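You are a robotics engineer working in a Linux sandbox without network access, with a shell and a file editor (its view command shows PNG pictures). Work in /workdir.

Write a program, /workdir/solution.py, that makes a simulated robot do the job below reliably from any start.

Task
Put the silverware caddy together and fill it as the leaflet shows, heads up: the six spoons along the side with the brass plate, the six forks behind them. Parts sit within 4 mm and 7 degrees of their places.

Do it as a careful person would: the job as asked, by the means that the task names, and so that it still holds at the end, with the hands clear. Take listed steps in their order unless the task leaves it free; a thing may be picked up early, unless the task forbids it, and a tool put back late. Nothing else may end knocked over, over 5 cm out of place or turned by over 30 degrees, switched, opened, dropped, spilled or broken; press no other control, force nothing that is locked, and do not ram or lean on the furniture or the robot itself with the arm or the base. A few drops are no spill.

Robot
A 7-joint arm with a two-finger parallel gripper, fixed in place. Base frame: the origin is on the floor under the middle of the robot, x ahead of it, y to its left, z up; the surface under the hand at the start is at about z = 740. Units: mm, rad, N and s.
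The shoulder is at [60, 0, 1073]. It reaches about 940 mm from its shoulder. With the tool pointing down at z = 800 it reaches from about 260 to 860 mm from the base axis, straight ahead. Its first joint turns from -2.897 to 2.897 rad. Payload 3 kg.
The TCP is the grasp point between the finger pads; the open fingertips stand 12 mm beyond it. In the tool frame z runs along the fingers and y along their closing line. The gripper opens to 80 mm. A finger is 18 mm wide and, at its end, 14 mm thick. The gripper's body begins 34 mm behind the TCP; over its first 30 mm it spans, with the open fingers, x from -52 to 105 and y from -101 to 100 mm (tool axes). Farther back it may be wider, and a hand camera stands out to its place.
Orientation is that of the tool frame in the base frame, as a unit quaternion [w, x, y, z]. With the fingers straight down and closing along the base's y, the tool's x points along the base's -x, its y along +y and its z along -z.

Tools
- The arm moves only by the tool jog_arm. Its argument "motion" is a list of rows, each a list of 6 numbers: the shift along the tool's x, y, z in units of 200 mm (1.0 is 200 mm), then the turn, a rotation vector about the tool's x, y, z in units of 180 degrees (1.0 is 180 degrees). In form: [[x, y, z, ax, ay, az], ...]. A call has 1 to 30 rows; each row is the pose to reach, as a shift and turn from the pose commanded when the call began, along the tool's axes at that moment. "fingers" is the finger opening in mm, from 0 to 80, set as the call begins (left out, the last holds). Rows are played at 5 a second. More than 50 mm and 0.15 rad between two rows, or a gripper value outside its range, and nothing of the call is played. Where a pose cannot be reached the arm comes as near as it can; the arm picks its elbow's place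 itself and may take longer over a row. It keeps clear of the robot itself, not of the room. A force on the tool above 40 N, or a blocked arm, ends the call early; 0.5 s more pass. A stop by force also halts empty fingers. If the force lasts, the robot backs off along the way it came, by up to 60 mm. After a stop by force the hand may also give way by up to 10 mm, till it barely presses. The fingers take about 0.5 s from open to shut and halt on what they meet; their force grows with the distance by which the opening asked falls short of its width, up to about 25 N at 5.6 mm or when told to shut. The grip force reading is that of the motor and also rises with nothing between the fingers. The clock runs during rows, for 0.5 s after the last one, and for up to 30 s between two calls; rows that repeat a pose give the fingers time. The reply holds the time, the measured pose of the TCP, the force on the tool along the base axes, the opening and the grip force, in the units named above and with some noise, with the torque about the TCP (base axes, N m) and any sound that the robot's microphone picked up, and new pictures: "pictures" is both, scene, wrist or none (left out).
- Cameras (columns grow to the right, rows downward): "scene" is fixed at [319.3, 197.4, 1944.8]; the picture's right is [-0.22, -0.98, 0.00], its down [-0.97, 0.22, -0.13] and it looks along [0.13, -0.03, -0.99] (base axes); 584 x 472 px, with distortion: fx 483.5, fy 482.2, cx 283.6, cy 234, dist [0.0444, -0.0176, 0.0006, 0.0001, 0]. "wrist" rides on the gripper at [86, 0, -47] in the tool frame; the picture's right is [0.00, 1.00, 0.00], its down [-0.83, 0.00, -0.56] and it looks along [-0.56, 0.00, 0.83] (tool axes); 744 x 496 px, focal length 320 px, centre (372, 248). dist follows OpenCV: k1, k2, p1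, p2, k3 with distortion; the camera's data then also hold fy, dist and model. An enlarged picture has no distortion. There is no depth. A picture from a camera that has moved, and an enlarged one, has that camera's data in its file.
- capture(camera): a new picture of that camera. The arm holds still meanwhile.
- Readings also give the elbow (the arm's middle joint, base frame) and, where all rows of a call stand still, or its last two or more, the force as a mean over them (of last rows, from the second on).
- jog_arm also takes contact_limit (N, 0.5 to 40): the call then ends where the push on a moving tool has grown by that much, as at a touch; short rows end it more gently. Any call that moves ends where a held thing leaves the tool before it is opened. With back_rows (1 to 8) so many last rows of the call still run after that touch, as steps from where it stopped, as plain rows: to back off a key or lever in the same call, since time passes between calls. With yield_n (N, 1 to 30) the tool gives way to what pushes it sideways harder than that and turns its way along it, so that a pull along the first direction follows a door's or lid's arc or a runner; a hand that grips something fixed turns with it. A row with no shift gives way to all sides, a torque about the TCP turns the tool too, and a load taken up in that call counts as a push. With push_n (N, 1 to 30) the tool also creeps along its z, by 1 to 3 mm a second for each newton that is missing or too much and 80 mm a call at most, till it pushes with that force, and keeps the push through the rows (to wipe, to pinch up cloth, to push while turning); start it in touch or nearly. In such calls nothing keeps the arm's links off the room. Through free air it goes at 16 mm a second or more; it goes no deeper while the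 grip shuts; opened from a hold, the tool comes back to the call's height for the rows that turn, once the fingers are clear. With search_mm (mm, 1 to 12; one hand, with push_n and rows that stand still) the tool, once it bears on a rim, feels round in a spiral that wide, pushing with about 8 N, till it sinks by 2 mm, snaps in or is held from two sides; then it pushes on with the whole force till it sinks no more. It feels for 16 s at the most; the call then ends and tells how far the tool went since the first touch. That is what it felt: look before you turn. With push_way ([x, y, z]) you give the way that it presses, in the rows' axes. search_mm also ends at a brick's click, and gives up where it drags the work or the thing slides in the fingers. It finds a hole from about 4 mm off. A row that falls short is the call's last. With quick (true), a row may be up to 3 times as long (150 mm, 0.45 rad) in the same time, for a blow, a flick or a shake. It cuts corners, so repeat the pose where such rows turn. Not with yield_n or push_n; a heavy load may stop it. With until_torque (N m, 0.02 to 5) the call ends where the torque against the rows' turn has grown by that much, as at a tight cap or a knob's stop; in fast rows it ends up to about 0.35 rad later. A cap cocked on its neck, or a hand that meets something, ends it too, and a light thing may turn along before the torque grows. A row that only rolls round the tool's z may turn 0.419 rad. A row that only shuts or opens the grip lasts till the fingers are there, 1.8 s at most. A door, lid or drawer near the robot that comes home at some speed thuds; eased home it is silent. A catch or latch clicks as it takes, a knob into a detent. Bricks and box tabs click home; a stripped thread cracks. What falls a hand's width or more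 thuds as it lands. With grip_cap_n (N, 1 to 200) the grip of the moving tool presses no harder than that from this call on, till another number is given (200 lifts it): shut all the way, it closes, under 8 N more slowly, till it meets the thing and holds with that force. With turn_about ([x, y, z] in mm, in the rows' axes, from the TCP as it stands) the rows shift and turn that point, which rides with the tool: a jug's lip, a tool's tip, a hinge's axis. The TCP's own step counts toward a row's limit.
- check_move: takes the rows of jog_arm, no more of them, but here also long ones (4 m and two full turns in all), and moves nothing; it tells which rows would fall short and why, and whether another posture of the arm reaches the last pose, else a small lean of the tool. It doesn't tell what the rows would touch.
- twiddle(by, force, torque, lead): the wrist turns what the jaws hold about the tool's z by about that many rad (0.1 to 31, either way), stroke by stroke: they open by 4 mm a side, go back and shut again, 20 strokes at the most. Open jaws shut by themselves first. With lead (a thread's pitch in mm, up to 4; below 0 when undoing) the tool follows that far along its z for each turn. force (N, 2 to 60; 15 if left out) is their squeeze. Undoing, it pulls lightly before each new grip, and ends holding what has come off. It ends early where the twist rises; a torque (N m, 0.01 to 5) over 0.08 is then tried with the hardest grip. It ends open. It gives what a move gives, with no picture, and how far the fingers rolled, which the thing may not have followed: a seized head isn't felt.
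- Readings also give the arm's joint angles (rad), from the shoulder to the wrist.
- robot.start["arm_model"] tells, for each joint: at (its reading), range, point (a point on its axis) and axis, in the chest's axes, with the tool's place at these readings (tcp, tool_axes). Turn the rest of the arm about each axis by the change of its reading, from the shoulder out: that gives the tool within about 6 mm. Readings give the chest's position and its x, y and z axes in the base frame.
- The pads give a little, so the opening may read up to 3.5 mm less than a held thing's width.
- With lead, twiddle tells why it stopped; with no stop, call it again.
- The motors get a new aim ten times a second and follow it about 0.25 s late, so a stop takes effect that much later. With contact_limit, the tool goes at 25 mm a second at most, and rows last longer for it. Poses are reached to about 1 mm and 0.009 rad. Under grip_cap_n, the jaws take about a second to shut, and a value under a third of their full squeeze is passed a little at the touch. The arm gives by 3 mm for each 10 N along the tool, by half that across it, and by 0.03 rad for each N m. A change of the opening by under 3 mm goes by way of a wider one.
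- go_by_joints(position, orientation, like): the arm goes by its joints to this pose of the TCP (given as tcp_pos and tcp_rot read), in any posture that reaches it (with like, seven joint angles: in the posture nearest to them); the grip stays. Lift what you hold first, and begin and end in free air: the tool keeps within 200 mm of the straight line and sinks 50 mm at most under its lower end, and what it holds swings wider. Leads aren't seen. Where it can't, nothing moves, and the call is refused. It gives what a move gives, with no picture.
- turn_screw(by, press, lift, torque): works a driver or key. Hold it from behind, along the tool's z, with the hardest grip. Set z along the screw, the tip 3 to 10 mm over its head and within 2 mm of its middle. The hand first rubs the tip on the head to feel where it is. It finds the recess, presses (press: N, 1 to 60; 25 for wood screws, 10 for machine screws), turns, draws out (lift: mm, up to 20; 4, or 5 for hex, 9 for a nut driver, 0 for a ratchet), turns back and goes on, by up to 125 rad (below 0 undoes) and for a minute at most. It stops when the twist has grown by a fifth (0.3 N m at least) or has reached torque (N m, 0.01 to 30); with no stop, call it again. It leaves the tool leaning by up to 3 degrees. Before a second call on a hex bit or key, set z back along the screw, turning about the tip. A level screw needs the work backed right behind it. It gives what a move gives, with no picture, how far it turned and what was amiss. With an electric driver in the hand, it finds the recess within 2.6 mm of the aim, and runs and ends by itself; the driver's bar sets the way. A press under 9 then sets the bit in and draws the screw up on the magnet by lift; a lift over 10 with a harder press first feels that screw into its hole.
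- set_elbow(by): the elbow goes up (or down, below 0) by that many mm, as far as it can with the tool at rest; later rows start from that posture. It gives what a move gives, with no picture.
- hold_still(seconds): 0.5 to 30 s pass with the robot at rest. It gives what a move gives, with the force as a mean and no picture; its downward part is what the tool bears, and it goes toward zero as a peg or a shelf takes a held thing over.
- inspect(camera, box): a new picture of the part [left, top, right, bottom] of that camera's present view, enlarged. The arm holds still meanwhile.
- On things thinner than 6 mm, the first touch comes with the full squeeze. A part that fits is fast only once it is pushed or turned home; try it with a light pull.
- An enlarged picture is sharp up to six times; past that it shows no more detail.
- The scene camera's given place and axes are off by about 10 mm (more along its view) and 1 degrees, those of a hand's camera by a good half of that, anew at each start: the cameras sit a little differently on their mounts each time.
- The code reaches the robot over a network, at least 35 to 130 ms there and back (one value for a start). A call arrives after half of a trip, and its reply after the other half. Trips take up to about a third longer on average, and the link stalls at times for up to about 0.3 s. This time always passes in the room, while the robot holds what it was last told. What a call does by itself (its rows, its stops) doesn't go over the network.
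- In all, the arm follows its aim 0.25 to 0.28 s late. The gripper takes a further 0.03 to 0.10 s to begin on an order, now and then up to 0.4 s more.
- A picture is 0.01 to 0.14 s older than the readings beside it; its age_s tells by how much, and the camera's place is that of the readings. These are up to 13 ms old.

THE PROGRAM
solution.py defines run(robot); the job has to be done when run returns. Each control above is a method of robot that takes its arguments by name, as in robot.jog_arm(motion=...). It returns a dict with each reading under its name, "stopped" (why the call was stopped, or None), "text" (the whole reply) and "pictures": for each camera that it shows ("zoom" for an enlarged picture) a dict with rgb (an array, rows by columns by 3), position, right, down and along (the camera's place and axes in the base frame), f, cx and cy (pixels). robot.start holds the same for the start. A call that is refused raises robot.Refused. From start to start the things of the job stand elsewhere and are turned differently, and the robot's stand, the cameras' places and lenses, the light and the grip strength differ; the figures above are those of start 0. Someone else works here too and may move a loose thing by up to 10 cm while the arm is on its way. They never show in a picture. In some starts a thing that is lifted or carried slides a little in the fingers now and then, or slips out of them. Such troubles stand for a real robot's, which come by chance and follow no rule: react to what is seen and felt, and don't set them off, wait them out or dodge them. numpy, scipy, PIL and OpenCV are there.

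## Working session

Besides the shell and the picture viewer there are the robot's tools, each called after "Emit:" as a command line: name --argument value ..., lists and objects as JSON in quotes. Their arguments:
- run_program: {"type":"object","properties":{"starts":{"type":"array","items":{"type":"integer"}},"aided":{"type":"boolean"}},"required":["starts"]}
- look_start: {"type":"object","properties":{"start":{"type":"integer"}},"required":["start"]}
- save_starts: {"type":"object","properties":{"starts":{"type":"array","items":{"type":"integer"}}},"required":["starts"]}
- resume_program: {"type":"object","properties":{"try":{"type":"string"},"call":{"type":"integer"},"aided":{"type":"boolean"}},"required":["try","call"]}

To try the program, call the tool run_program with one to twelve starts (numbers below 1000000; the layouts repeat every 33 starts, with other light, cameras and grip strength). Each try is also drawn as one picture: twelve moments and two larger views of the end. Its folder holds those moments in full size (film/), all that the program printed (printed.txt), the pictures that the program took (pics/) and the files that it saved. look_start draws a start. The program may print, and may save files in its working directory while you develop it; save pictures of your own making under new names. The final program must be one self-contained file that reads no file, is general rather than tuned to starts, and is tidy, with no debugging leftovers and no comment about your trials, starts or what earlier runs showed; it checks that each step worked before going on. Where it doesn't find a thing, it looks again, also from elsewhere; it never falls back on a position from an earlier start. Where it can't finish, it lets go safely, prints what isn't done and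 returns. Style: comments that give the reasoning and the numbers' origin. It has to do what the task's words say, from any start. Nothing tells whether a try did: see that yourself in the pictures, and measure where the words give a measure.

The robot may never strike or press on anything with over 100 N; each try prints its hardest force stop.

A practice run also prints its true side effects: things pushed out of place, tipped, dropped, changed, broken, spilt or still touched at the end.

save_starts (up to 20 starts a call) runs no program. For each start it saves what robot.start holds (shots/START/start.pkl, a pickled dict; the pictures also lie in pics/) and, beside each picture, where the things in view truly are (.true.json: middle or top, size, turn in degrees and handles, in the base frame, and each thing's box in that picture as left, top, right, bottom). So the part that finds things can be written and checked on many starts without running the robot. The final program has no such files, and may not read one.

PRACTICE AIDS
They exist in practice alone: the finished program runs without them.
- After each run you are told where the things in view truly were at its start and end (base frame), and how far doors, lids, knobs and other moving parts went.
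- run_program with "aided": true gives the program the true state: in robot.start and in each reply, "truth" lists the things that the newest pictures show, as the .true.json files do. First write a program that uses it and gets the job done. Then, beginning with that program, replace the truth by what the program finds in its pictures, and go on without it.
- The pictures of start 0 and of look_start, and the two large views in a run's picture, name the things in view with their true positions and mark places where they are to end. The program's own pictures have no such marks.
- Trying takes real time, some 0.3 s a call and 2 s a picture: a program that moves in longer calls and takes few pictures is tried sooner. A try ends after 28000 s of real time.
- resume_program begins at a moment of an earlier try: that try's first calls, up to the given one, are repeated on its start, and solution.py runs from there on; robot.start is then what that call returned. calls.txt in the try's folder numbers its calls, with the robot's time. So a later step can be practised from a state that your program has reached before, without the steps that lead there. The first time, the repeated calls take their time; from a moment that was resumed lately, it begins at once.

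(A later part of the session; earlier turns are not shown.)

```bash
cd /workdir; cat src/a_kit.py
```

```text
"""Build the silverware caddy and fill it, in the order of the leaflet.

The hand camera is first calibrated on the caddy's base, which is slid a little
nearer if part of it is out of reach. Then the two ends go into the slots, the
two rails onto the pegs, the forks into the row away from the brass plate and
the spoons into the row beside it.

Cutlery lies flat but has to go in upright, and between the rows there is no
room for a level hand. So each piece is taken by its handle, stood up in a
corner hole that a level hand can reach, taken again from above by its head,
and set in its place from there. That hole gets its own piece last: if it is
one of the forks', the sixth fork follows the spoons.

Every part is looked for afresh before it is gripped, measured in the hand
before it is fitted, and looked at in its place afterwards.

Lengths are in mm. Poses are 4 x 4 matrices in the robot's base frame.
"""

import itertools

import cv2
import numpy as np
from scipy.ndimage import map_coordinates
from scipy.spatial import ConvexHull
from scipy.spatial.transform import Rotation

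UP = np.array([0.0, 0.0, 1.0])


class Trouble(Exception):
    """A step did not go as planned; the message says what was seen or felt."""


# ---------------------------------------------------------------- poses

def shift(x=0.0, y=0.0, z=0.0):
    pose = np.eye(4)
    pose[:3, 3] = x, y, z
    return pose


def turn(x=0.0, y=0.0, z=0.0):
    """Rotation by a rotation vector in degrees."""
    pose = np.eye(4)
    pose[:3, :3] = Rotation.from_rotvec([x, y, z], degrees=True).as_matrix()
    return pose


def twist(six):
    """Pose from a shift in mm and a rotation vector in degrees."""
    return shift(*six[:3]) @ turn(*six[3:])


def inverse(pose):
    return np.linalg.inv(pose)


def carry(pose, points):
    """Points given in the frame of the pose, in the outer frame."""
    return np.asarray(points, float) @ pose[:3, :3].T + pose[:3, 3]


def rotation_vector(pose):
    return Rotation.from_matrix(pose[:3, :3]).as_rotvec(degrees=True)


def norm(vectors):
    return np.linalg.norm(vectors, axis=-1)


def wrap(angle, period=360.0):
    return (angle + period / 2) % period - period / 2


def heading(vector):
    return np.degrees(np.arctan2(vector[1], vector[0]))


def direction(angle):
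    return turn(z=angle)[:3, 0]


def angle_between(a, b):
    return np.degrees(np.arctan2(norm(np.cross(a, b)), np.dot(a, b)))


def placed_at(pose, point):
    """The same orientation at another point."""
    return shift(*(point - pose[:3, 3])) @ pose


# ---------------------------------------------------------------- the kit
# All sizes were measured on the parts in enlarged, rectified pictures.

# Weights on red, green and blue that make a surface stand out from its
# surroundings. They are used on differences across an edge, so that neither
# the brightness nor the colour cast of a camera matters.
RED = np.array([1.0, -1.0, 0.0])
CRIMSON = np.array([1.0, -1.5, 0.5])    # red paint, but not orange wood
GREEN = np.array([-1.0, 1.0, 0.0])
WOOD = np.array([1.0, 0.0, -1.0])
DARK = np.array([-1.0, -1.0, -1.0]) / 3
PINE = np.array([GREEN, DARK / 3])      # either will do: at a glancing angle the green paint is just dark


class Solid:
    """A convex lump of a part: its faces, and points along its edges."""

    def __init__(self, corners, colour=None, spacing=3.0):
        corners = np.array(corners, float)
        hull = ConvexHull(corners)
        self.colour = colour
        self.corners = corners[hull.vertices]
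        self.faces = np.unique(hull.equations.round(4), axis=0)
        rows = []
        for face, neighbours in enumerate(hull.neighbors):
            for k, other in enumerate(neighbours):
                first, second = hull.equations[[face, other], :3]
                if other < face or first @ second > 0.9999:
                    continue
                a, b = corners[np.delete(hull.simplices[face], k)]
                count = int(np.ceil(norm(b - a) / spacing))
                for part in (np.arange(count) + 0.5) / count:
                    rows.append([a + part * (b - a), (b - a) / norm(b - a), first, second])
        self.points, self.tangents, self.first, self.second = np.array(rows).transpose(1, 0, 2)

    def entry(self, eye, points, margin=0.0):
        """Where rays from the eye enter the solid: 1 at their point, inf for a miss."""
        room = margin - (self.faces[:, :3] @ eye + self.faces[:, 3])
        rate = (points - eye) @ self.faces[:, :3].T
        crossing = room / np.where(abs(rate) < 1e-9, 1e-9, rate)
        enter = np.where(rate < 0, crossing, 0.0).max(1)
        leave = np.where(rate < 0, np.inf, crossing).min(1)
        return np.where(enter < leave, enter, np.inf)


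class Shape:
    """A part: convex solids, and the rims of the holes in its top face."""

    def __init__(self, solids, rims=()):
        self.solids = solids
        self.corners = np.vstack([solid.corners for solid in solids])
        self.points = np.vstack([self.corners] + [solid.points for solid in solids])
        self.low, self.high = self.corners.min(0), self.corners.max(0)
        self.middle = (self.low + self.high) / 2
        self.box = Solid(list(itertools.product(*zip(self.low, self.high))), spacing=500)
        self.rims = np.vstack(rims) if rims else np.zeros((0, 2, 3))


def block(xs, ys, zs, colour=None):
    return Solid(list(itertools.product(xs, ys, zs)), colour)


def lathe(profile, colour=None, x=0.0, sides=20):
    """A round solid along z, from pairs of radius and height."""
    ring = [direction(angle) for angle in np.arange(sides) * 360 / sides]
    return Solid([r * way + [x, 0, z] for r, z in profile for way in ring], colour)


def plate(outline, faces, colour=None):
    """A flat solid, from pairs of half width and height, between two values of y."""
    return Solid([(side * x, y, z) for x, z in outline for side in (-1, 1) for y in faces], colour)


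def strip(profile):
    """Sheet steel 1.8 mm thick, from triples of half width, y and height."""
    return Solid([(side * x, y + face, z) for x, y, z in profile for side in (-1, 1) for face in (-0.9, 0.9)])


def round_rim(x, y, z, radius):
    angles = np.arange(20) * 18
    return np.array([[radius * direction(a) + [x, y, z], direction(a + 90)] for a in angles])


def slot_rim(x):
    long = [[[x + side * 6.5, y, 0], [0, 1, 0]] for side in (-1, 1) for y in range(-15, 16, 3)]
    short = [[[x + dx, side * 18.5, 0], [1, 0, 0]] for side in (-1, 1) for dx in (-3, 0, 3)]
    return np.array(long + short, float)


HOLES_X = (-110.0, -66.0, -22.0, 22.0, 66.0, 110.0)   # along the base, 44 apart
ROW_Y = {"spoon": -34.0, "fork": 34.0}                # the brass plate is on the side of -y
SLOT_X = 147.0
BASE_HEIGHT = 26.0
SOCKET_DEPTH = 12.0
TENON = 15.0
SHOULDER_HEIGHT = 52.0      # the rails rest on the ends this far over the base
PEG_TOP = 69.0
RAIL_THICKNESS = 12.0
HOLDER_HEIGHT = 21.0
HANDLE_RADIUS = 7.5
HANDLE_LENGTH = 94.0
CUTLERY = ("fork", "spoon")

# Each part's kind, x and y on the base, in the order of the leaflet.
PLACES = ([("end", x, 0.0) for x in (-SLOT_X, SLOT_X)] + [("rail", 0.0, ROW_Y[kind]) for kind in CUTLERY]
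          + [(kind, x, ROW_Y[kind]) for kind in CUTLERY for x in HOLES_X])
HOLES = PLACES[4:]

# Origin in the middle of the top face.
BASE = Shape([block((-165, 165), (-62, 62), (-BASE_HEIGHT, 0), DARK)],
             [round_rim(x, y, 0, 9.25) for x in HOLES_X for y in ROW_Y.values()]
             + [slot_rim(-SLOT_X), slot_rim(SLOT_X)])

# Origin in the middle of the body's underside, x along its width.
END = Shape([plate([(55.7, 0), (55.7, 12), (48.5, SHOULDER_HEIGHT)], (-6, 6), PINE),
             plate([(17.3, SHOULDER_HEIGHT), (7.7, 73.5)], (-6, 6), PINE),
             plate([(13.8, 73.5), (5, 94.5)], (-6, 6), PINE),
             plate([(9.5, 94.5), (0.2, 119)], (-6, 6), PINE),
             block((-18, 18), (-6, 6), (-TENON, 0))]
            + [lathe([(4, SHOULDER_HEIGHT), (4, PEG_TOP)], x=y, sides=10) for y in ROW_Y.values()])

END_CENTRE = np.array([0, 0, 36.0])     # of its green face


def green_skin():
    """An end's green body in cells: their bare faces' middles from its centre, and normals as long as their areas."""
    def inside(point):
        return any((solid.faces @ np.append(point, 1) < 0).all() for solid in END.solids if solid.colour is PINE)

    cell = np.array([7.4, 12, 7.4])
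    middles = filter(inside, cell * [(x, 0, z + 0.5) for x in range(-8, 9) for z in range(16)])
    faces = [(middle + way * cell / 2 - END_CENTRE, way * cell.prod() / cell)
             for middle in middles for way in np.vstack([np.eye(3), -np.eye(3)]) if not inside(middle + way * cell)]
    return np.swapaxes(faces, 0, 1)


END_SKIN = green_skin()

# The wooden block that an end stands in at first, in the frame of that end.
HOLDER = Shape([block((-40, 40), (-31, 31), (-HOLDER_HEIGHT, 0))])

# Origin in the middle of the underside, x along its length.
RAIL = Shape([block((-160, 160), (-15, 15), (0, RAIL_THICKNESS), WOOD)],
             [round_rim(x, 0, RAIL_THICKNESS, 9.25) for x in HOLES_X]
             + [round_rim(x, 0, RAIL_THICKNESS, 5) for x in (-SLOT_X, SLOT_X)])

# A rail on a table at z = 0, on one of its narrow sides.
ON_EDGE = shift(0, RAIL_THICKNESS / 2, RAIL.high[1]) @ turn(x=90)

# Origin at the handle's end, z toward the head, the hollow side toward -y.
HANDLE = lathe([(4.5, 0), (6.8, 1.2), (7.4, 3.5), (7.4, HANDLE_LENGTH)], RED)
STEM = [HANDLE, lathe([(7.5, HANDLE_LENGTH), (7.5, 101.3), (6.1, 105.1), (3.9, 107.8)]),
        strip([(2.9, -0.6, 108), (2.9, -0.8, 133)])]
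FORK = Shape(STEM + [strip([(4.1, -0.7, 132.5), (9, 0.7, 140.2), (11.7, 1.5, 146), (11.7, 1.7, 154.5)]),
                     strip([(11.7, 1.7, 154.5), (11.4, 0.5, 167)]),
                     strip([(11.4, 0.5, 167), (11.1, -1.9, 178), (10.6, -5, 190)])])
SPOON = Shape(STEM + [Solid([(17.7 * size * x * (1 - 0.07 * z), y, max(156.6 + 28.1 * size * z, 130.2))
                             for size, y in ((1, -2.8), (1, -0.4), (0.7, 2), (0.35, 4.1))
                             for x, z, _ in map(direction, np.arange(7.5, 360, 15))])])

# A piece on a table at z = 0, hollow side up, its head toward x.
LYING = shift(z=HANDLE_RADIUS) @ turn(z=-90) @ turn(x=-90)

SHAPES = {"base": BASE, "end": END, "holder": HOLDER, "rail": RAIL, "fork": FORK, "spoon": SPOON,
          "handle": Shape(STEM[:2]), "fork head": Shape(FORK.solids[2:]), "spoon head": Shape(SPOON.solids[2:])}


def seat_of(place):
    """The pose, in the base's frame, of the part that belongs in a place."""
    kind, x, y = place
    if kind == "end":
        return shift(x, y) @ turn(z=90)
    return shift(x, y, SHOULDER_HEIGHT if kind == "rail" else -SOCKET_DEPTH)


class Thing:
    """A part, where it is believed to be, and from what distance it was measured (inf: only glimpsed)."""

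    def __init__(self, kind, pose):
        self.kind, self.pose, self.distance = kind, pose, np.inf

    @property
    def shape(self):
        return SHAPES[self.kind]

    @property
    def middle(self):
        return carry(self.pose, self.shape.middle)

    @property
    def points(self):
        return carry(self.pose, self.shape.points)

    @property
    def stands(self):
        return self.pose[2, 2] > 0.8

    def overlaps(self, other):
        """Whether the two can only be one and the same thing, seen twice."""
        if self.kind in CUTLERY and other.kind in CUTLERY:
            apart = carry(inverse(self.pose), carry(other.pose, [0, 0, HANDLE_LENGTH / 2]))
            return norm(apart[:2]) < 12 and abs(apart[2] - HANDLE_LENGTH / 2) < 80
        # An end that is only glimpsed may be taken for a lying one; two holders are 62 mm apart at least.
        if self.kind == other.kind == "end" and norm((self.middle - other.middle)[:2]) < 55:
            return True
        apart = abs(carry(inverse(self.pose), other.middle) - self.shape.middle)
        return self.kind == other.kind and apart[0] < 0.7 * self.shape.high[0] * 2 and norm(apart[1:]) < 25


FINGERTIP = 12.0        # beyond the TCP


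def hand_boxes(opening):
    """The hand as boxes in the tool frame, each as its lowest and highest corner.

    Fingertips, body width and camera reach are the robot's data. The fingers
    thicken from 14 to 27 mm toward the body, which is 64 mm deep but for a
    narrow middle; both were read from pictures of the hand.
    """
    boxes = [[(-33, -101, -100), (33, 101, -34)],
             [(-52, -20, -100), (105, 20, -34)],
             [(-75, -75, -200), (75, 75, -100)]]
    inner = opening / 2
    for half, thick, top, tip in ((9, 14, -7, 12), (10, 20, -15, -7), (11, 27, -34, -15)):
        boxes += [[(-half, inner, top), (half, inner + thick, tip)],
                  [(-half, -inner - thick, top), (half, -inner, tip)]]
    return np.array(boxes, float)


def gap(boxes, pose, points):
    """Least distance of the points from boxes that ride on the pose; below 0 inside."""
    local = carry(inverse(pose), points)
    local = local[norm(local) < 330]
    if not len(local):
        return np.inf
    outside = np.maximum(boxes[:, None, 0] - local, local - boxes[:, None, 1])
    return float((norm(np.maximum(outside, 0)) + np.minimum(outside.max(2), 0)).min())
```

```bash
cd /workdir; cat src/b_see.py
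```

```text
# ---------------------------------------------------------------- seeing

# The hand camera in the tool frame as the robot's data give it. It really sits
# up to a centimetre and a degree from there, which calibrate() measures.
NOMINAL_MOUNT = shift(86, 0, -47) @ turn(y=-34.1) @ turn(z=90)

# Added to colour values before a logarithm, so that the grain of nearly black
# pixels does not pass for colour.
BLACK_LEVEL = 12.0


class View:
    """One picture, with the pose that the tool and the fingers had in it."""

    def __init__(self, picture, tool, opening, mount, table):
        self.rgb = np.asarray(picture["rgb"], np.float32)
        self.size = np.array(self.rgb.shape[1::-1])
        self.focal = picture["f"]
        # The given centre counts from the picture's corner, arrays from the first pixel's middle.
        self.centre = np.array([picture["cx"], picture["cy"]]) - 0.5
        self.tool, self.mount, self.table = tool, mount, table
        outline = (0, 13), (15, 13), (28, -20), (28, -40), (0, -40)
        self.fingers = Shape([Solid([(x, way * (opening / 2 + y), z) for x in (-11, 11) for y, z in outline],
                                    spacing=50) for way in (-1, 1)])

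    @property
    def camera(self):
        return self.tool @ self.mount

    def project(self, points):
        local = carry(inverse(self.camera), points)
        return local[..., :2] / np.maximum(local[..., 2:], 1e-3) * self.focal + self.centre

    def onto(self, pixels, height):
        """The points at that height which these pixels show."""
        flat = (np.asarray(pixels, float) - self.centre) / self.focal
        rays = np.concatenate([flat, np.ones_like(flat[..., :1])], -1) @ self.camera[:3, :3].T
        eye = self.camera[:3, 3]
        return eye + rays * (height - eye[2]) / np.minimum(rays[..., 2:], -1e-3)

    def shows(self, points, others=(), border=3):
        """Which points are in the picture, and behind neither a finger nor one of the others."""
        pixels = self.project(points)
        shown = ((pixels > border) & (pixels < self.size - 1 - border)).all(-1)
        eye = self.camera[:3, 3]
        for pose, shape in [(self.tool, self.fingers)] + [(other.pose, other.shape) for other in others]:
            back = inverse(pose)
            if shape.box.entry(carry(back, eye), carry(back, points[shown]), 1.5).min(initial=1) <= 0.97:
                for solid in shape.solids:
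                    shown[shown] = solid.entry(carry(back, eye), carry(back, points[shown]), 1.5) > 0.97
        return shown

    def distance(self, thing, others=()):
        """How far off a thing is, as the plain camera would have to be; inf if part of it is hidden."""
        if self.shows(thing.points, others).mean() < 0.9:
            return np.inf
        return norm(thing.middle - self.camera[:3, 3]) * 320 / self.focal

    def colours(self, pixels):
        where = np.moveaxis(pixels[..., ::-1], -1, 0)
        return np.stack([map_coordinates(self.rgb[..., c], where, order=1, mode="nearest")
                         for c in range(3)], -1)

    def tint(self, colour):
        """For each pixel, how much it has of that colour."""
        return np.log(cv2.GaussianBlur(self.rgb, (0, 0), 0.8) + BLACK_LEVEL) @ colour.astype(np.float32)

    def table_tint(self, colour):
        """The tint of the table, which is the bluest large surface in this brown room."""
        coarse = self.rgb[::8, ::8].reshape(-1, 3)
        bright = coarse[coarse[:, 2] >= np.percentile(coarse[:, 2], 80)]
        return np.log(np.median(bright, 0) + BLACK_LEVEL) @ colour


def find_edges(view, pixels, normals, colour, reach):
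    """Search along the normals for the step from a colour to its surroundings.

    Without a colour any step will do. Gives its offset in pixels and its
    contrast, as a logarithmic ratio; 0 where there is no step.
    """
    steps = np.arange(-reach - 2, reach + 2.1, 0.5)
    line = pixels[:, None] + normals[:, None] * steps[:, None]
    along = normals[:, None, ::-1] * [1, -1]
    profile = sum(view.colours(line + k * along) for k in (-1, 0, 1)) / 3
    logs = np.log(profile + BLACK_LEVEL)
    slope = norm(profile[:, 1:-5] + profile[:, 2:-4] - profile[:, 4:-2] - profile[:, 5:-1])
    contrast = logs[:, :-6] - logs[:, 6:]
    likeness = 1.0
    if colour is None:
        contrast = norm(contrast) / np.sqrt(3)
    else:
        contrast = (contrast @ np.atleast_2d(colour).T).max(-1, initial=0)
        # A neighbour's edge may be the stronger one, but it has another hue on its inner side.
        hue = logs[:, :-6] @ WOOD
        likeness = 1 / (1 + ((hue - np.median(hue[:, 0])) / 0.25) ** 2)
    # The contrast helps to choose the edge, but it peaks on the dark side of
    # it; the slope of the plain values places it without that bias.
    chosen = (slope * np.minimum(contrast, 1.0) * likeness).argmax(1)
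    near = abs(np.arange(slope.shape[1]) - chosen[:, None]) <= 2
    best = np.clip((slope * near).argmax(1), 1, slope.shape[1] - 2)
    rows = np.arange(len(pixels))
    before, peak, after = (slope[rows, best + k] for k in (-1, 0, 1))
    between = np.clip((before - after) / np.minimum(before - 2 * peak + after, -1e-6), -1, 1) / 4
    return steps[3:-3][best] + between, contrast[rows, best] * (peak >= np.maximum(before, after))


def contour(view, solid, pose):
    """Points and tangents, in the base frame, of a solid's outline in this view."""
    sight = carry(inverse(pose), view.camera[:3, 3]) - solid.points
    on_outline = (sight * solid.first).sum(1) * (sight * solid.second).sum(1) < 0
    return carry(pose, solid.points[on_outline]), solid.tangents[on_outline] @ pose[:3, :3].T


def edge_normals(view, points, tangents):
    """Pixels of points on an edge, and the edge's normal in the picture there."""
    pixels = view.project(points)
    along = view.project(points + 0.1 * tangents) - pixels
    return pixels, along[:, ::-1] * [1, -1] / np.maximum(norm(along), 1e-9)[:, None]


def measure_edges(view, thing, others, reach, close=False):
    """Compare the edges that a thing should show with the picture.

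    For each point of its coloured outline and of its rims: the point, how its
    pixel moves along the edge's normal per mm, the offset in pixels of the
    edge that was found, and whether one was found at all. From close by, paint
    pales toward its outline but steel is clear, so any step on any lump counts.
    """
    back, eye = inverse(thing.pose), view.camera[:3, 3]
    coloured = [solid for solid in thing.shape.solids if close or solid.colour is not None]
    groups = []
    for solid in coloured:
        points, tangents = contour(view, solid, thing.pose)
        keep = view.shows(points, others)
        for other in thing.shape.solids:
            # A lump of the same colour spoils the outline even from behind.
            if other is not solid:
                alike = other.colour is solid.colour
                entry = other.entry(carry(back, eye), carry(back, points), -0.5 if not alike else 0.3 if close else 1.0)
                keep &= entry > (1e9 if alike else 0.97)
        groups.append((points[keep], tangents[keep], solid))
    # Rims repeat, so they may only take part once the outline has the thing nearly in place.
    if len(thing.shape.rims) and reach <= 4 and carry(back, eye)[2] > thing.shape.high[2]:
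        points = carry(thing.pose, thing.shape.rims[:, 0])
        keep = view.shows(points, others)
        groups.append((points[keep], thing.shape.rims[keep, 1] @ thing.pose[:3, :3].T, None))

    found = [(np.zeros((0, 3)), np.zeros((0, 3)), np.zeros(0), np.zeros(0, bool))]
    for points, tangents, solid in groups:
        if not len(points):
            continue
        pixels, normals = edge_normals(view, points, tangents)
        if solid is None:
            offsets, contrast = find_edges(view, pixels, normals, None, min(reach, 2.5))
        else:
            inward = carry(thing.pose, solid.corners.mean(0)) - points
            inward -= tangents * (inward * tangents).sum(1)[:, None]
            normals *= -np.sign(((view.project(points + 0.01 * inward) - pixels) * normals).sum(1))[:, None]
            offsets, contrast = find_edges(view, pixels, normals, None if close else solid.colour, reach)
        rate = np.stack([((view.project(points + 0.01 * axis) - pixels) * normals).sum(1)
                         for axis in np.eye(3)], 1) / 0.01
        # 0.1 is a step of a tenth in brightness or colour, well over the grain.
        found.append((points, rate, offsets, contrast > 0.1))
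    return [np.concatenate(column) for column in zip(*found)]


# How far a fit may move a thing: mm along and degrees about the axes of a frame.
FLAT = (30, 30, 0, 0, 0, 15)


def fit(views, thing, freedom=FLAT, frame=None, others=(), reaches=(10, 6, 3, 2), mount_freedom=None, close=False):
    """Move a thing until its edges lie on those in the pictures.

    Gives the share of its visible edges that then match, and their number.
    The thing turns about its middle unless a frame is given. With
    mount_freedom the camera's place on the hand is fitted along with it.
    """
    frame = shift(*thing.middle) if frame is None else frame
    spread = np.concatenate([freedom, np.zeros(6) if mount_freedom is None else mount_freedom]).astype(float)
    free = spread > 0
    moved = np.zeros(12)
    others = [other for other in others if other is not thing and norm(other.middle - thing.middle) < 400]
    for reach in reaches:
        rows, offsets = [], []
        for view in views:
            points, rate, offset, found = measure_edges(view, thing, others, reach, close)
            parts = []
            for sign, axes in ((1, frame), (-1, view.camera)):
                local, push = carry(inverse(axes), points[found]), sign * rate[found] @ axes[:3, :3]
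                parts += [push, np.radians(np.cross(local, push))]
            rows.append(np.hstack(parts)[:, free])
            offsets.append(offset[found])
        rows, offsets = np.vstack(rows), np.concatenate(offsets)
        step = np.zeros(12)
        # Least squares with Cauchy weights that narrow, so that edges of other things drop out.
        for scale in np.geomspace(reach, max(reach / 5, 0.4), 8):
            weight = 1 / (1 + ((offsets - rows @ step[free]) / scale) ** 2)
            normal = rows.T @ (rows * weight[:, None]) + np.diag(spread[free] ** -2)
            step[free] = np.linalg.solve(normal, rows.T @ (offsets * weight) - moved[free] / spread[free] ** 2)
        moved += step
        thing.pose = frame @ twist(step[:6]) @ inverse(frame) @ thing.pose
        for view in views:
            view.mount = view.mount @ twist(step[6:])
    return agreement(views, thing, others, close)


def agreement(views, thing, others=(), close=False):
    """Share of a thing's visible edge points with an edge within 1.5 pixels, and their number."""
    hits = []
    for view in views:
        _, _, offsets, found = measure_edges(view, thing, others, 2.5, close)
        hits.append(found & (abs(offsets) < 1.5))
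    hits = np.concatenate(hits)
    return (hits.mean() if len(hits) else 0.0), len(hits)


def find_bars(view, colour, height, length, width, least):
    """Places and headings of flat bars of a colour, clearest first.

    The picture is laid out on the level of the bars. A bar has to stand out
    from a band on each of its four sides by the given least contrast, which
    keeps shadows, the floor and the table's edge from passing for one.
    """
    cell = width / 7 if width < 50 else 5.0
    count = int(900 / cell)
    origin = view.onto(view.centre - [0, 70], height)
    axis = (np.arange(count) - count / 2) * cell
    grid = origin + np.stack(np.broadcast_arrays(axis[None], axis[:, None], 0), -1)
    pixels = view.project(grid).astype(np.float32)
    flat = cv2.remap(view.tint(colour), pixels[..., 0], pixels[..., 1], cv2.INTER_LINEAR)
    known = view.shows(grid.reshape(-1, 3)).reshape(count, count).astype(np.float32)
    long, wide, band = round(length / cell) | 1, round(width / cell) | 1, 3

    def mean(values, weights, size):
        share = cv2.blur(weights, size)
        return np.where(share > 0.3, cv2.blur(values, size) / np.maximum(share, 0.3), np.nan)

    def step(bands, extent, way, across):
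        inner, outer = (np.roll(bands, way * ((extent + k * band) // 2), across) for k in (-1, 1))
        return inner - outer

    best = np.zeros((count, count), np.float32)
    best_heading = np.zeros_like(best)
    for angle in np.arange(0, 180, min(4, 45 * width / length)):
        matrix = cv2.getRotationMatrix2D((count / 2, count / 2), angle, 1)
        layers = [cv2.warpAffine(image, matrix, (count, count)) for image in (flat * known, known)]
        lengthwise, crosswise = mean(*layers, (long, band)), mean(*layers, (band, wide))
        sides = np.minimum(*(step(lengthwise, wide, way, 0) for way in (-1, 1)))
        # A tip that is out of sight counts for the least contrast.
        tips = sum(np.nan_to_num(step(crosswise, long, way, 1), nan=least) for way in (-1, 1))
        score = np.nan_to_num((2 * sides + tips) / 4 * (sides > least / 2))
        score = cv2.warpAffine(score, matrix, (count, count), flags=cv2.WARP_INVERSE_MAP | cv2.INTER_LINEAR)
        best_heading[score > best] = angle
        best = np.maximum(best, score)

    bars = []
    while best.max() > least and len(bars) < 14:
        cell_at = np.unravel_index(best.argmax(), best.shape)
        pose = shift(*grid[cell_at]) @ turn(z=best_heading[cell_at])
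        bars.append(pose)
        local = abs(carry(inverse(pose), grid))
        best[(local[..., 0] < length) & (local[..., 1] < width * 0.9)] = 0
    return bars


def best_fit(views, kind, poses, freedom=FLAT, others=(), reaches=(8, 5, 3, 2), enough=0.85):
    """Fit a part from each first guess in turn; the best result and its agreement."""
    best, best_share = None, -1.0
    for pose in poses:
        thing = Thing(kind, pose)
        share, count = fit(views, thing, freedom, others=others, reaches=reaches)
        share *= count >= 25
        if share > best_share:
            best, best_share = thing, share
        if share >= enough:
            break
    return best, best_share


def distinct(scored):
    """From pairs of agreement and thing, the things, best first and none twice."""
    things = []
    for _, thing in sorted(scored, key=lambda pair: -pair[0]):
        if not any(thing.overlaps(other) for other in things):
            things.append(thing)
    return things


def set_level(views, thing, heights, others):
    """A free fit is good to a few mm; a thing within 5 of resting level at one of these heights does so exactly."""
    x, y, z = thing.pose[:3, 3]
    height = min(views[0].table + np.array(heights), key=lambda height: abs(height - z))
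    level = Thing(thing.kind, shift(x, y, height) @ turn(z=heading(thing.pose[:3, 0])))
    if norm(level.points - thing.points).max() < 5:
        thing.pose = level.pose
        fit(views, thing, others=others, reaches=(3, 2))


def find_long_part(view, kind, others=(), rises=(0,), slopes=(0,)):
    """Bases or rails that lie at about one of these heights over the table and one of these slopes, best first.

    The long sides of a bar are easy to match, but its short ones are easily
    taken for a neighbour's. So it is slid along its length until the holes
    match too.
    """
    shape = SHAPES[kind]
    length, width, height = shape.high - shape.low
    colour = shape.solids[0].colour
    found = []
    for bar in find_bars(view, colour, view.table + height + np.median(rises), length, width, 0.25)[:3]:
        guesses = []
        for rise, slope in itertools.product(rises, slopes):
            top = view.onto(view.project(bar[:3, 3]), view.table + height + rise)
            thing = Thing(kind, placed_at(bar, top) @ turn(y=slope) @ shift(z=-shape.high[2]))
            fit([view], thing, (0, 30, 0, 0, 0, 15), thing.pose, others, reaches=(12, 6))
            guesses += [thing.pose @ shift(x) for x in np.arange(-36, 37, 3)]
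        guesses.sort(key=lambda pose: -agreement([view], Thing(kind, pose), others)[0])
        freedom = (5, 5, 8, 1, 1, 2) if len(rises) > 1 else FLAT
        thing, share = best_fit([view], kind, guesses[:3], freedom, others, reaches=(4, 3, 2))
        thing.scores = share  #DBG
        if share > 0.7:
            thing.distance = view.distance(thing, others)
            found.append((share, thing))
            if kind == "base":
                break
    return distinct(found)


def find_rails_on_edge(view, others):
    """Rails that lie on a narrow side. With what shows of a broad one, they look some 20 mm wide and high."""
    found = []
    for bar in find_bars(view, WOOD, view.table + 20, 2 * RAIL.high[0], 20, 0.25)[:3]:
        guesses = [raised(bar, -20) @ shift(y=y) @ ON_EDGE for y in (0, -5, 5)]
        rail, share = best_fit([view], "rail", guesses, others=others, reaches=(12, 8, 5, 3, 2))
        rail.distance = view.distance(rail, others)
        rail.scores = share  #DBG
        found += [(share, rail)] * int(share > 0.7)
    return distinct(found)


def find_rails(view, others, fallen):
    """Rails on the table; one that has fallen may also lie on the base, on the ends, aslant or on a narrow side."""
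    if not fallen:
        return find_long_part(view, "rail", others)
    levels = 0, BASE_HEIGHT, BASE_HEIGHT + SHOULDER_HEIGHT
    rails = find_long_part(view, "rail", others, (*levels, BASE_HEIGHT / 2), (0, -9, 9))
    for rail in rails:
        set_level([view], rail, levels, others)
    return rails + [rail for rail in find_rails_on_edge(view, others) if not any(flat.overlaps(rail) for flat in rails)]


def green_map(view, others):
    """What it is worth to an end to cover each pixel: 1 for green, 0 where a finger or a known end is in the way.

    The rest costs only half, since the paint loses its colour at a glancing angle.
    """
    marks = np.where(view.tint(GREEN) > view.table_tint(GREEN) + 0.13, 1, -0.5).astype(np.float32)
    for pose, shape in [(view.tool, view.fingers)] + [(other.pose, END) for other in others if other.kind == "end"]:
        for solid in shape.solids:
            pixels = np.clip(view.project(carry(pose, solid.corners)), -5000, 5000)
            outline = cv2.convexHull(pixels.round().astype(np.int32))
            cv2.fillConvexPoly(marks, outline, 0)
            cv2.polylines(marks, [outline], True, 0, 7)
    return cv2.GaussianBlur(marks, (0, 0), 1.5)


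def green_covered(view, marks, turns, places):
    """For an end in each of many poses: what the pixels that it covers are worth, and their number."""
    points, normals = END_SKIN
    back = inverse(view.camera)
    x, y, z = np.moveaxis(back[:3, :3] @ turns.as_matrix() @ points.T + carry(back, places)[..., None], 1, 0)
    facing = turns.inv().apply(view.camera[:3, 3] - places) @ normals.T - (points * normals).sum(1)
    scale = view.focal / np.maximum(z, 50)
    sizes = np.maximum(facing, 0) * scale * scale * scale / view.focal
    worth = cv2.remap(marks, np.float32(x * scale + view.centre[0]), np.float32(y * scale + view.centre[1]),
                      cv2.INTER_LINEAR)
    return np.array([(sizes * worth).sum(1), sizes.sum(1)])


def guess_end(views, others, middle):
    """Poses for an end within 400 mm of the middle that cover the most green, best first.

    A thousand poses are strewn over the green, standing and lying, and the
    better ones climb by random steps. One picture cannot tell height from
    distance, so it only moves them over the table; two let them rise and tilt.
    """
    maps, chance = [green_map(view, others) for view in views], np.random.default_rng(0)
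    pixels = np.argwhere(maps[0] > 0.8)[:, ::-1]
    pixels = pixels[norm(views[0].onto(pixels, middle[2]) - middle) < 400]
    if len(pixels) < 100:
        return []
    lying, free = np.arange(1000) % 2, len(views) > 1
    heights = np.where(lying, 6, HOLDER_HEIGHT + END_CENTRE[2]) + free * chance.uniform(-6, 30, 1000)
    places = views[0].onto(chance.choice(pixels, 1000), views[0].table + heights[:, None])
    turns = Rotation.from_euler("xz", np.column_stack([90 * lying, chance.uniform(0, 360, 1000)]), degrees=True)
    for count, stride in zip(np.geomspace(80, 8, 12).astype(int), np.geomspace(14, 1.5, 12)):
        worth, size = sum(green_covered(view, marks, turns, places) for view, marks in zip(views, maps))
        # Only the best step of each pose goes on, so that unlike poses stay in the race.
        family = 1 if len(worth) == 1000 else 12
        best = worth.reshape(-1, family).argmax(1) + np.arange(0, len(worth), family)
        best = best[np.argsort(-worth[best])[:count]]
        poses = [shift(*places[k]) @ turn(*turns[k].as_rotvec(degrees=True)) @ shift(*-END_CENTRE)
                 for k in best if worth[k] > 0.4 * size[k]]
        guess_end.q = worth[best[0]] / size[best[0]]  #DBG
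        steps = chance.normal(0, stride, (count, 12, 6)) * [1, 1, free, free, free, 1] * np.linspace(0, 1, 12)[:, None]
        steps, best = steps.reshape(-1, 6), best.repeat(12)
        places, turns = places[best] + steps[:, :3], Rotation.from_rotvec(steps[:, 3:], degrees=True) * turns[best]
    return poses


def find_ends(views, others, middle):
    """The ends that are not among the others, however they stand or lie.

    From straight above an end is a thin strip that gives its place only roughly.
    """
    found = []
    while len(found) + sum(other.kind == "end" for other in others) < 2:
        known = others + found
        guesses = guess_end(views, known, middle)
        if not guesses:
            break
        end, share = best_fit(views, "end", guesses[:5], FLAT if len(views) == 1 else (10,) * 6, known,
                              reaches=(10, 6, 4, 3, 2), enough=0.8)
        raw = end.pose  #DBG
        # It may stand on the table, in a holder, in a slot or on the base.
        set_level(views, end, (TENON, HOLDER_HEIGHT, BASE_HEIGHT, BASE_HEIGHT + TENON), known)
        end.scores = np.array([share, guess_end.q])  #DBG
        if len(views) > 1: print("end", end.scores, end.middle, raw[2, 3] - end.pose[2, 3], angle_between(raw[:3, 2], UP))  #DBG
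        if share > 0.7:
            end.distance = min(view.distance(end, known) for view in views)
        else:
            end.pose = guesses[0]
        found.append(end)
    return found


def lying_pose(point, angle):
    """Cutlery lying hollow side up, with its handle's end at the point and its head toward the angle."""
    return shift(*point) @ turn(z=angle - 90) @ turn(x=-90)


def find_cutlery(view, others=()):
    """Forks and spoons lying on the table."""
    found = []
    for bar in find_bars(view, RED, view.table + HANDLE_RADIUS, HANDLE_LENGTH, 2 * HANDLE_RADIUS, 0.35):
        way = heading(bar[:3, 0])
        thing = Thing("fork", lying_pose(carry(bar, [-HANDLE_LENGTH / 2, 0, 0]), way))
        share, count = fit([view], thing, frame=shift(*bar[:3, 3]), others=others, reaches=(6, 4, 3, 2))
        if share < 0.7 or count < 60:
            continue
        # A handle looks alike from both ends; the steel tells where the head is, and of what kind.
        about = shift(*carry(thing.pose, [0, 0, HANDLE_LENGTH / 2]))
        poses = thing.pose, about @ turn(z=180) @ inverse(about) @ thing.pose
        thing = max((Thing(kind, pose) for kind in CUTLERY for pose in poses),
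                    key=lambda piece: steel_edges(view, piece, others))
        thing.distance = view.distance(thing, others)
        found.append(thing)
    return found


def steel_edges(view, piece, others):
    """How clearly the picture shows the sides of this piece's ferrule, neck and head, each from 0 to 1, summed.

    The head counts only up to its widest part, since tines blur into the table.
    """
    points, tangents = map(np.vstack, zip(*(contour(view, solid, piece.pose) for solid in piece.shape.solids[1:])))
    keep = view.shows(points, others) & (abs(tangents @ piece.pose[:3, 2]) > 0.6)
    offsets, contrast = find_edges(view, *edge_normals(view, points, tangents), None, 2.5)
    clear, along = np.minimum(contrast / 0.3, 1) * (abs(offsets) < 1.8), carry(inverse(piece.pose), points)[:, 2]
    stretches = [keep & (low < along) & (along < high) for low, high in ((94, 108), (108, 129), (133, 160))]
    # A hidden stretch counts for something between bare table and steel.
    return sum(clear[stretch].mean() if stretch.sum() > 3 else 0.25 for stretch in stretches)


def shows_handle(view, seat, others):
    """Whether a handle sticks out of the rail over this seat; None if the picture cannot tell."""
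    sight = carry(inverse(seat), view.camera[:3, 3]) - [0, 0, 86]
    points = carry(seat, [HANDLE_RADIUS * direction(heading(sight)) + z * UP for z in range(80, 92, 2)])
    others = [other for other in others if norm(other.pose[:3, 3] - seat[:3, 3]) > 5]
    # From nearly straight above, the ferrule covers the paint.
    if angle_between(sight, UP) < 25 or not view.shows(points, others).all():
        return None
    # The paint gives 0.45 to 1, wood and slate at most 0.15.
    return bool(np.median(np.log(view.colours(view.project(points)) + BLACK_LEVEL) @ CRIMSON) > 0.3)


def identify(views, piece, others):
    """The true kind of a piece that stands in the caddy, and how far it is turned from the pose given."""
    # It may lean by 3 degrees about the point midway between socket and rail.
    pivot, handle = piece.pose @ shift(z=45), Thing("handle", piece.pose)
    fit(views, handle, (1.5, 1.5, 0, 2, 2, 0), pivot, others, (6, 4, 3, 2), close=True)

    def likelihood(option):
        guess = Thing(option[0], handle.pose @ turn(z=option[1]))
        fit(views, guess, (0.3, 0.3, 0, 0.7, 0.7, 5), pivot, others, (4, 3, 2), close=True)
        share, _ = agreement(views, Thing(guess.kind + " head", guess.pose), others, close=True)
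        scores[option] = round(float(share), 2)  #DBG
        # A wrong head matches some 0.3 worse; a near tie goes to what was expected.
        return share + 0.1 * (option == (piece.kind, 0))

    scores = {}  #DBG
    best = max(itertools.product(CUTLERY, range(-180, 180, 20)), key=likelihood)
    print("identify", piece.kind, best, scores[piece.kind, 0], sorted([(s, o) for o, s in scores.items() if o[0] != best[0] or abs(wrap(o[1] - best[1])) > 30])[-1], scores[best])  #DBG
    return best
```

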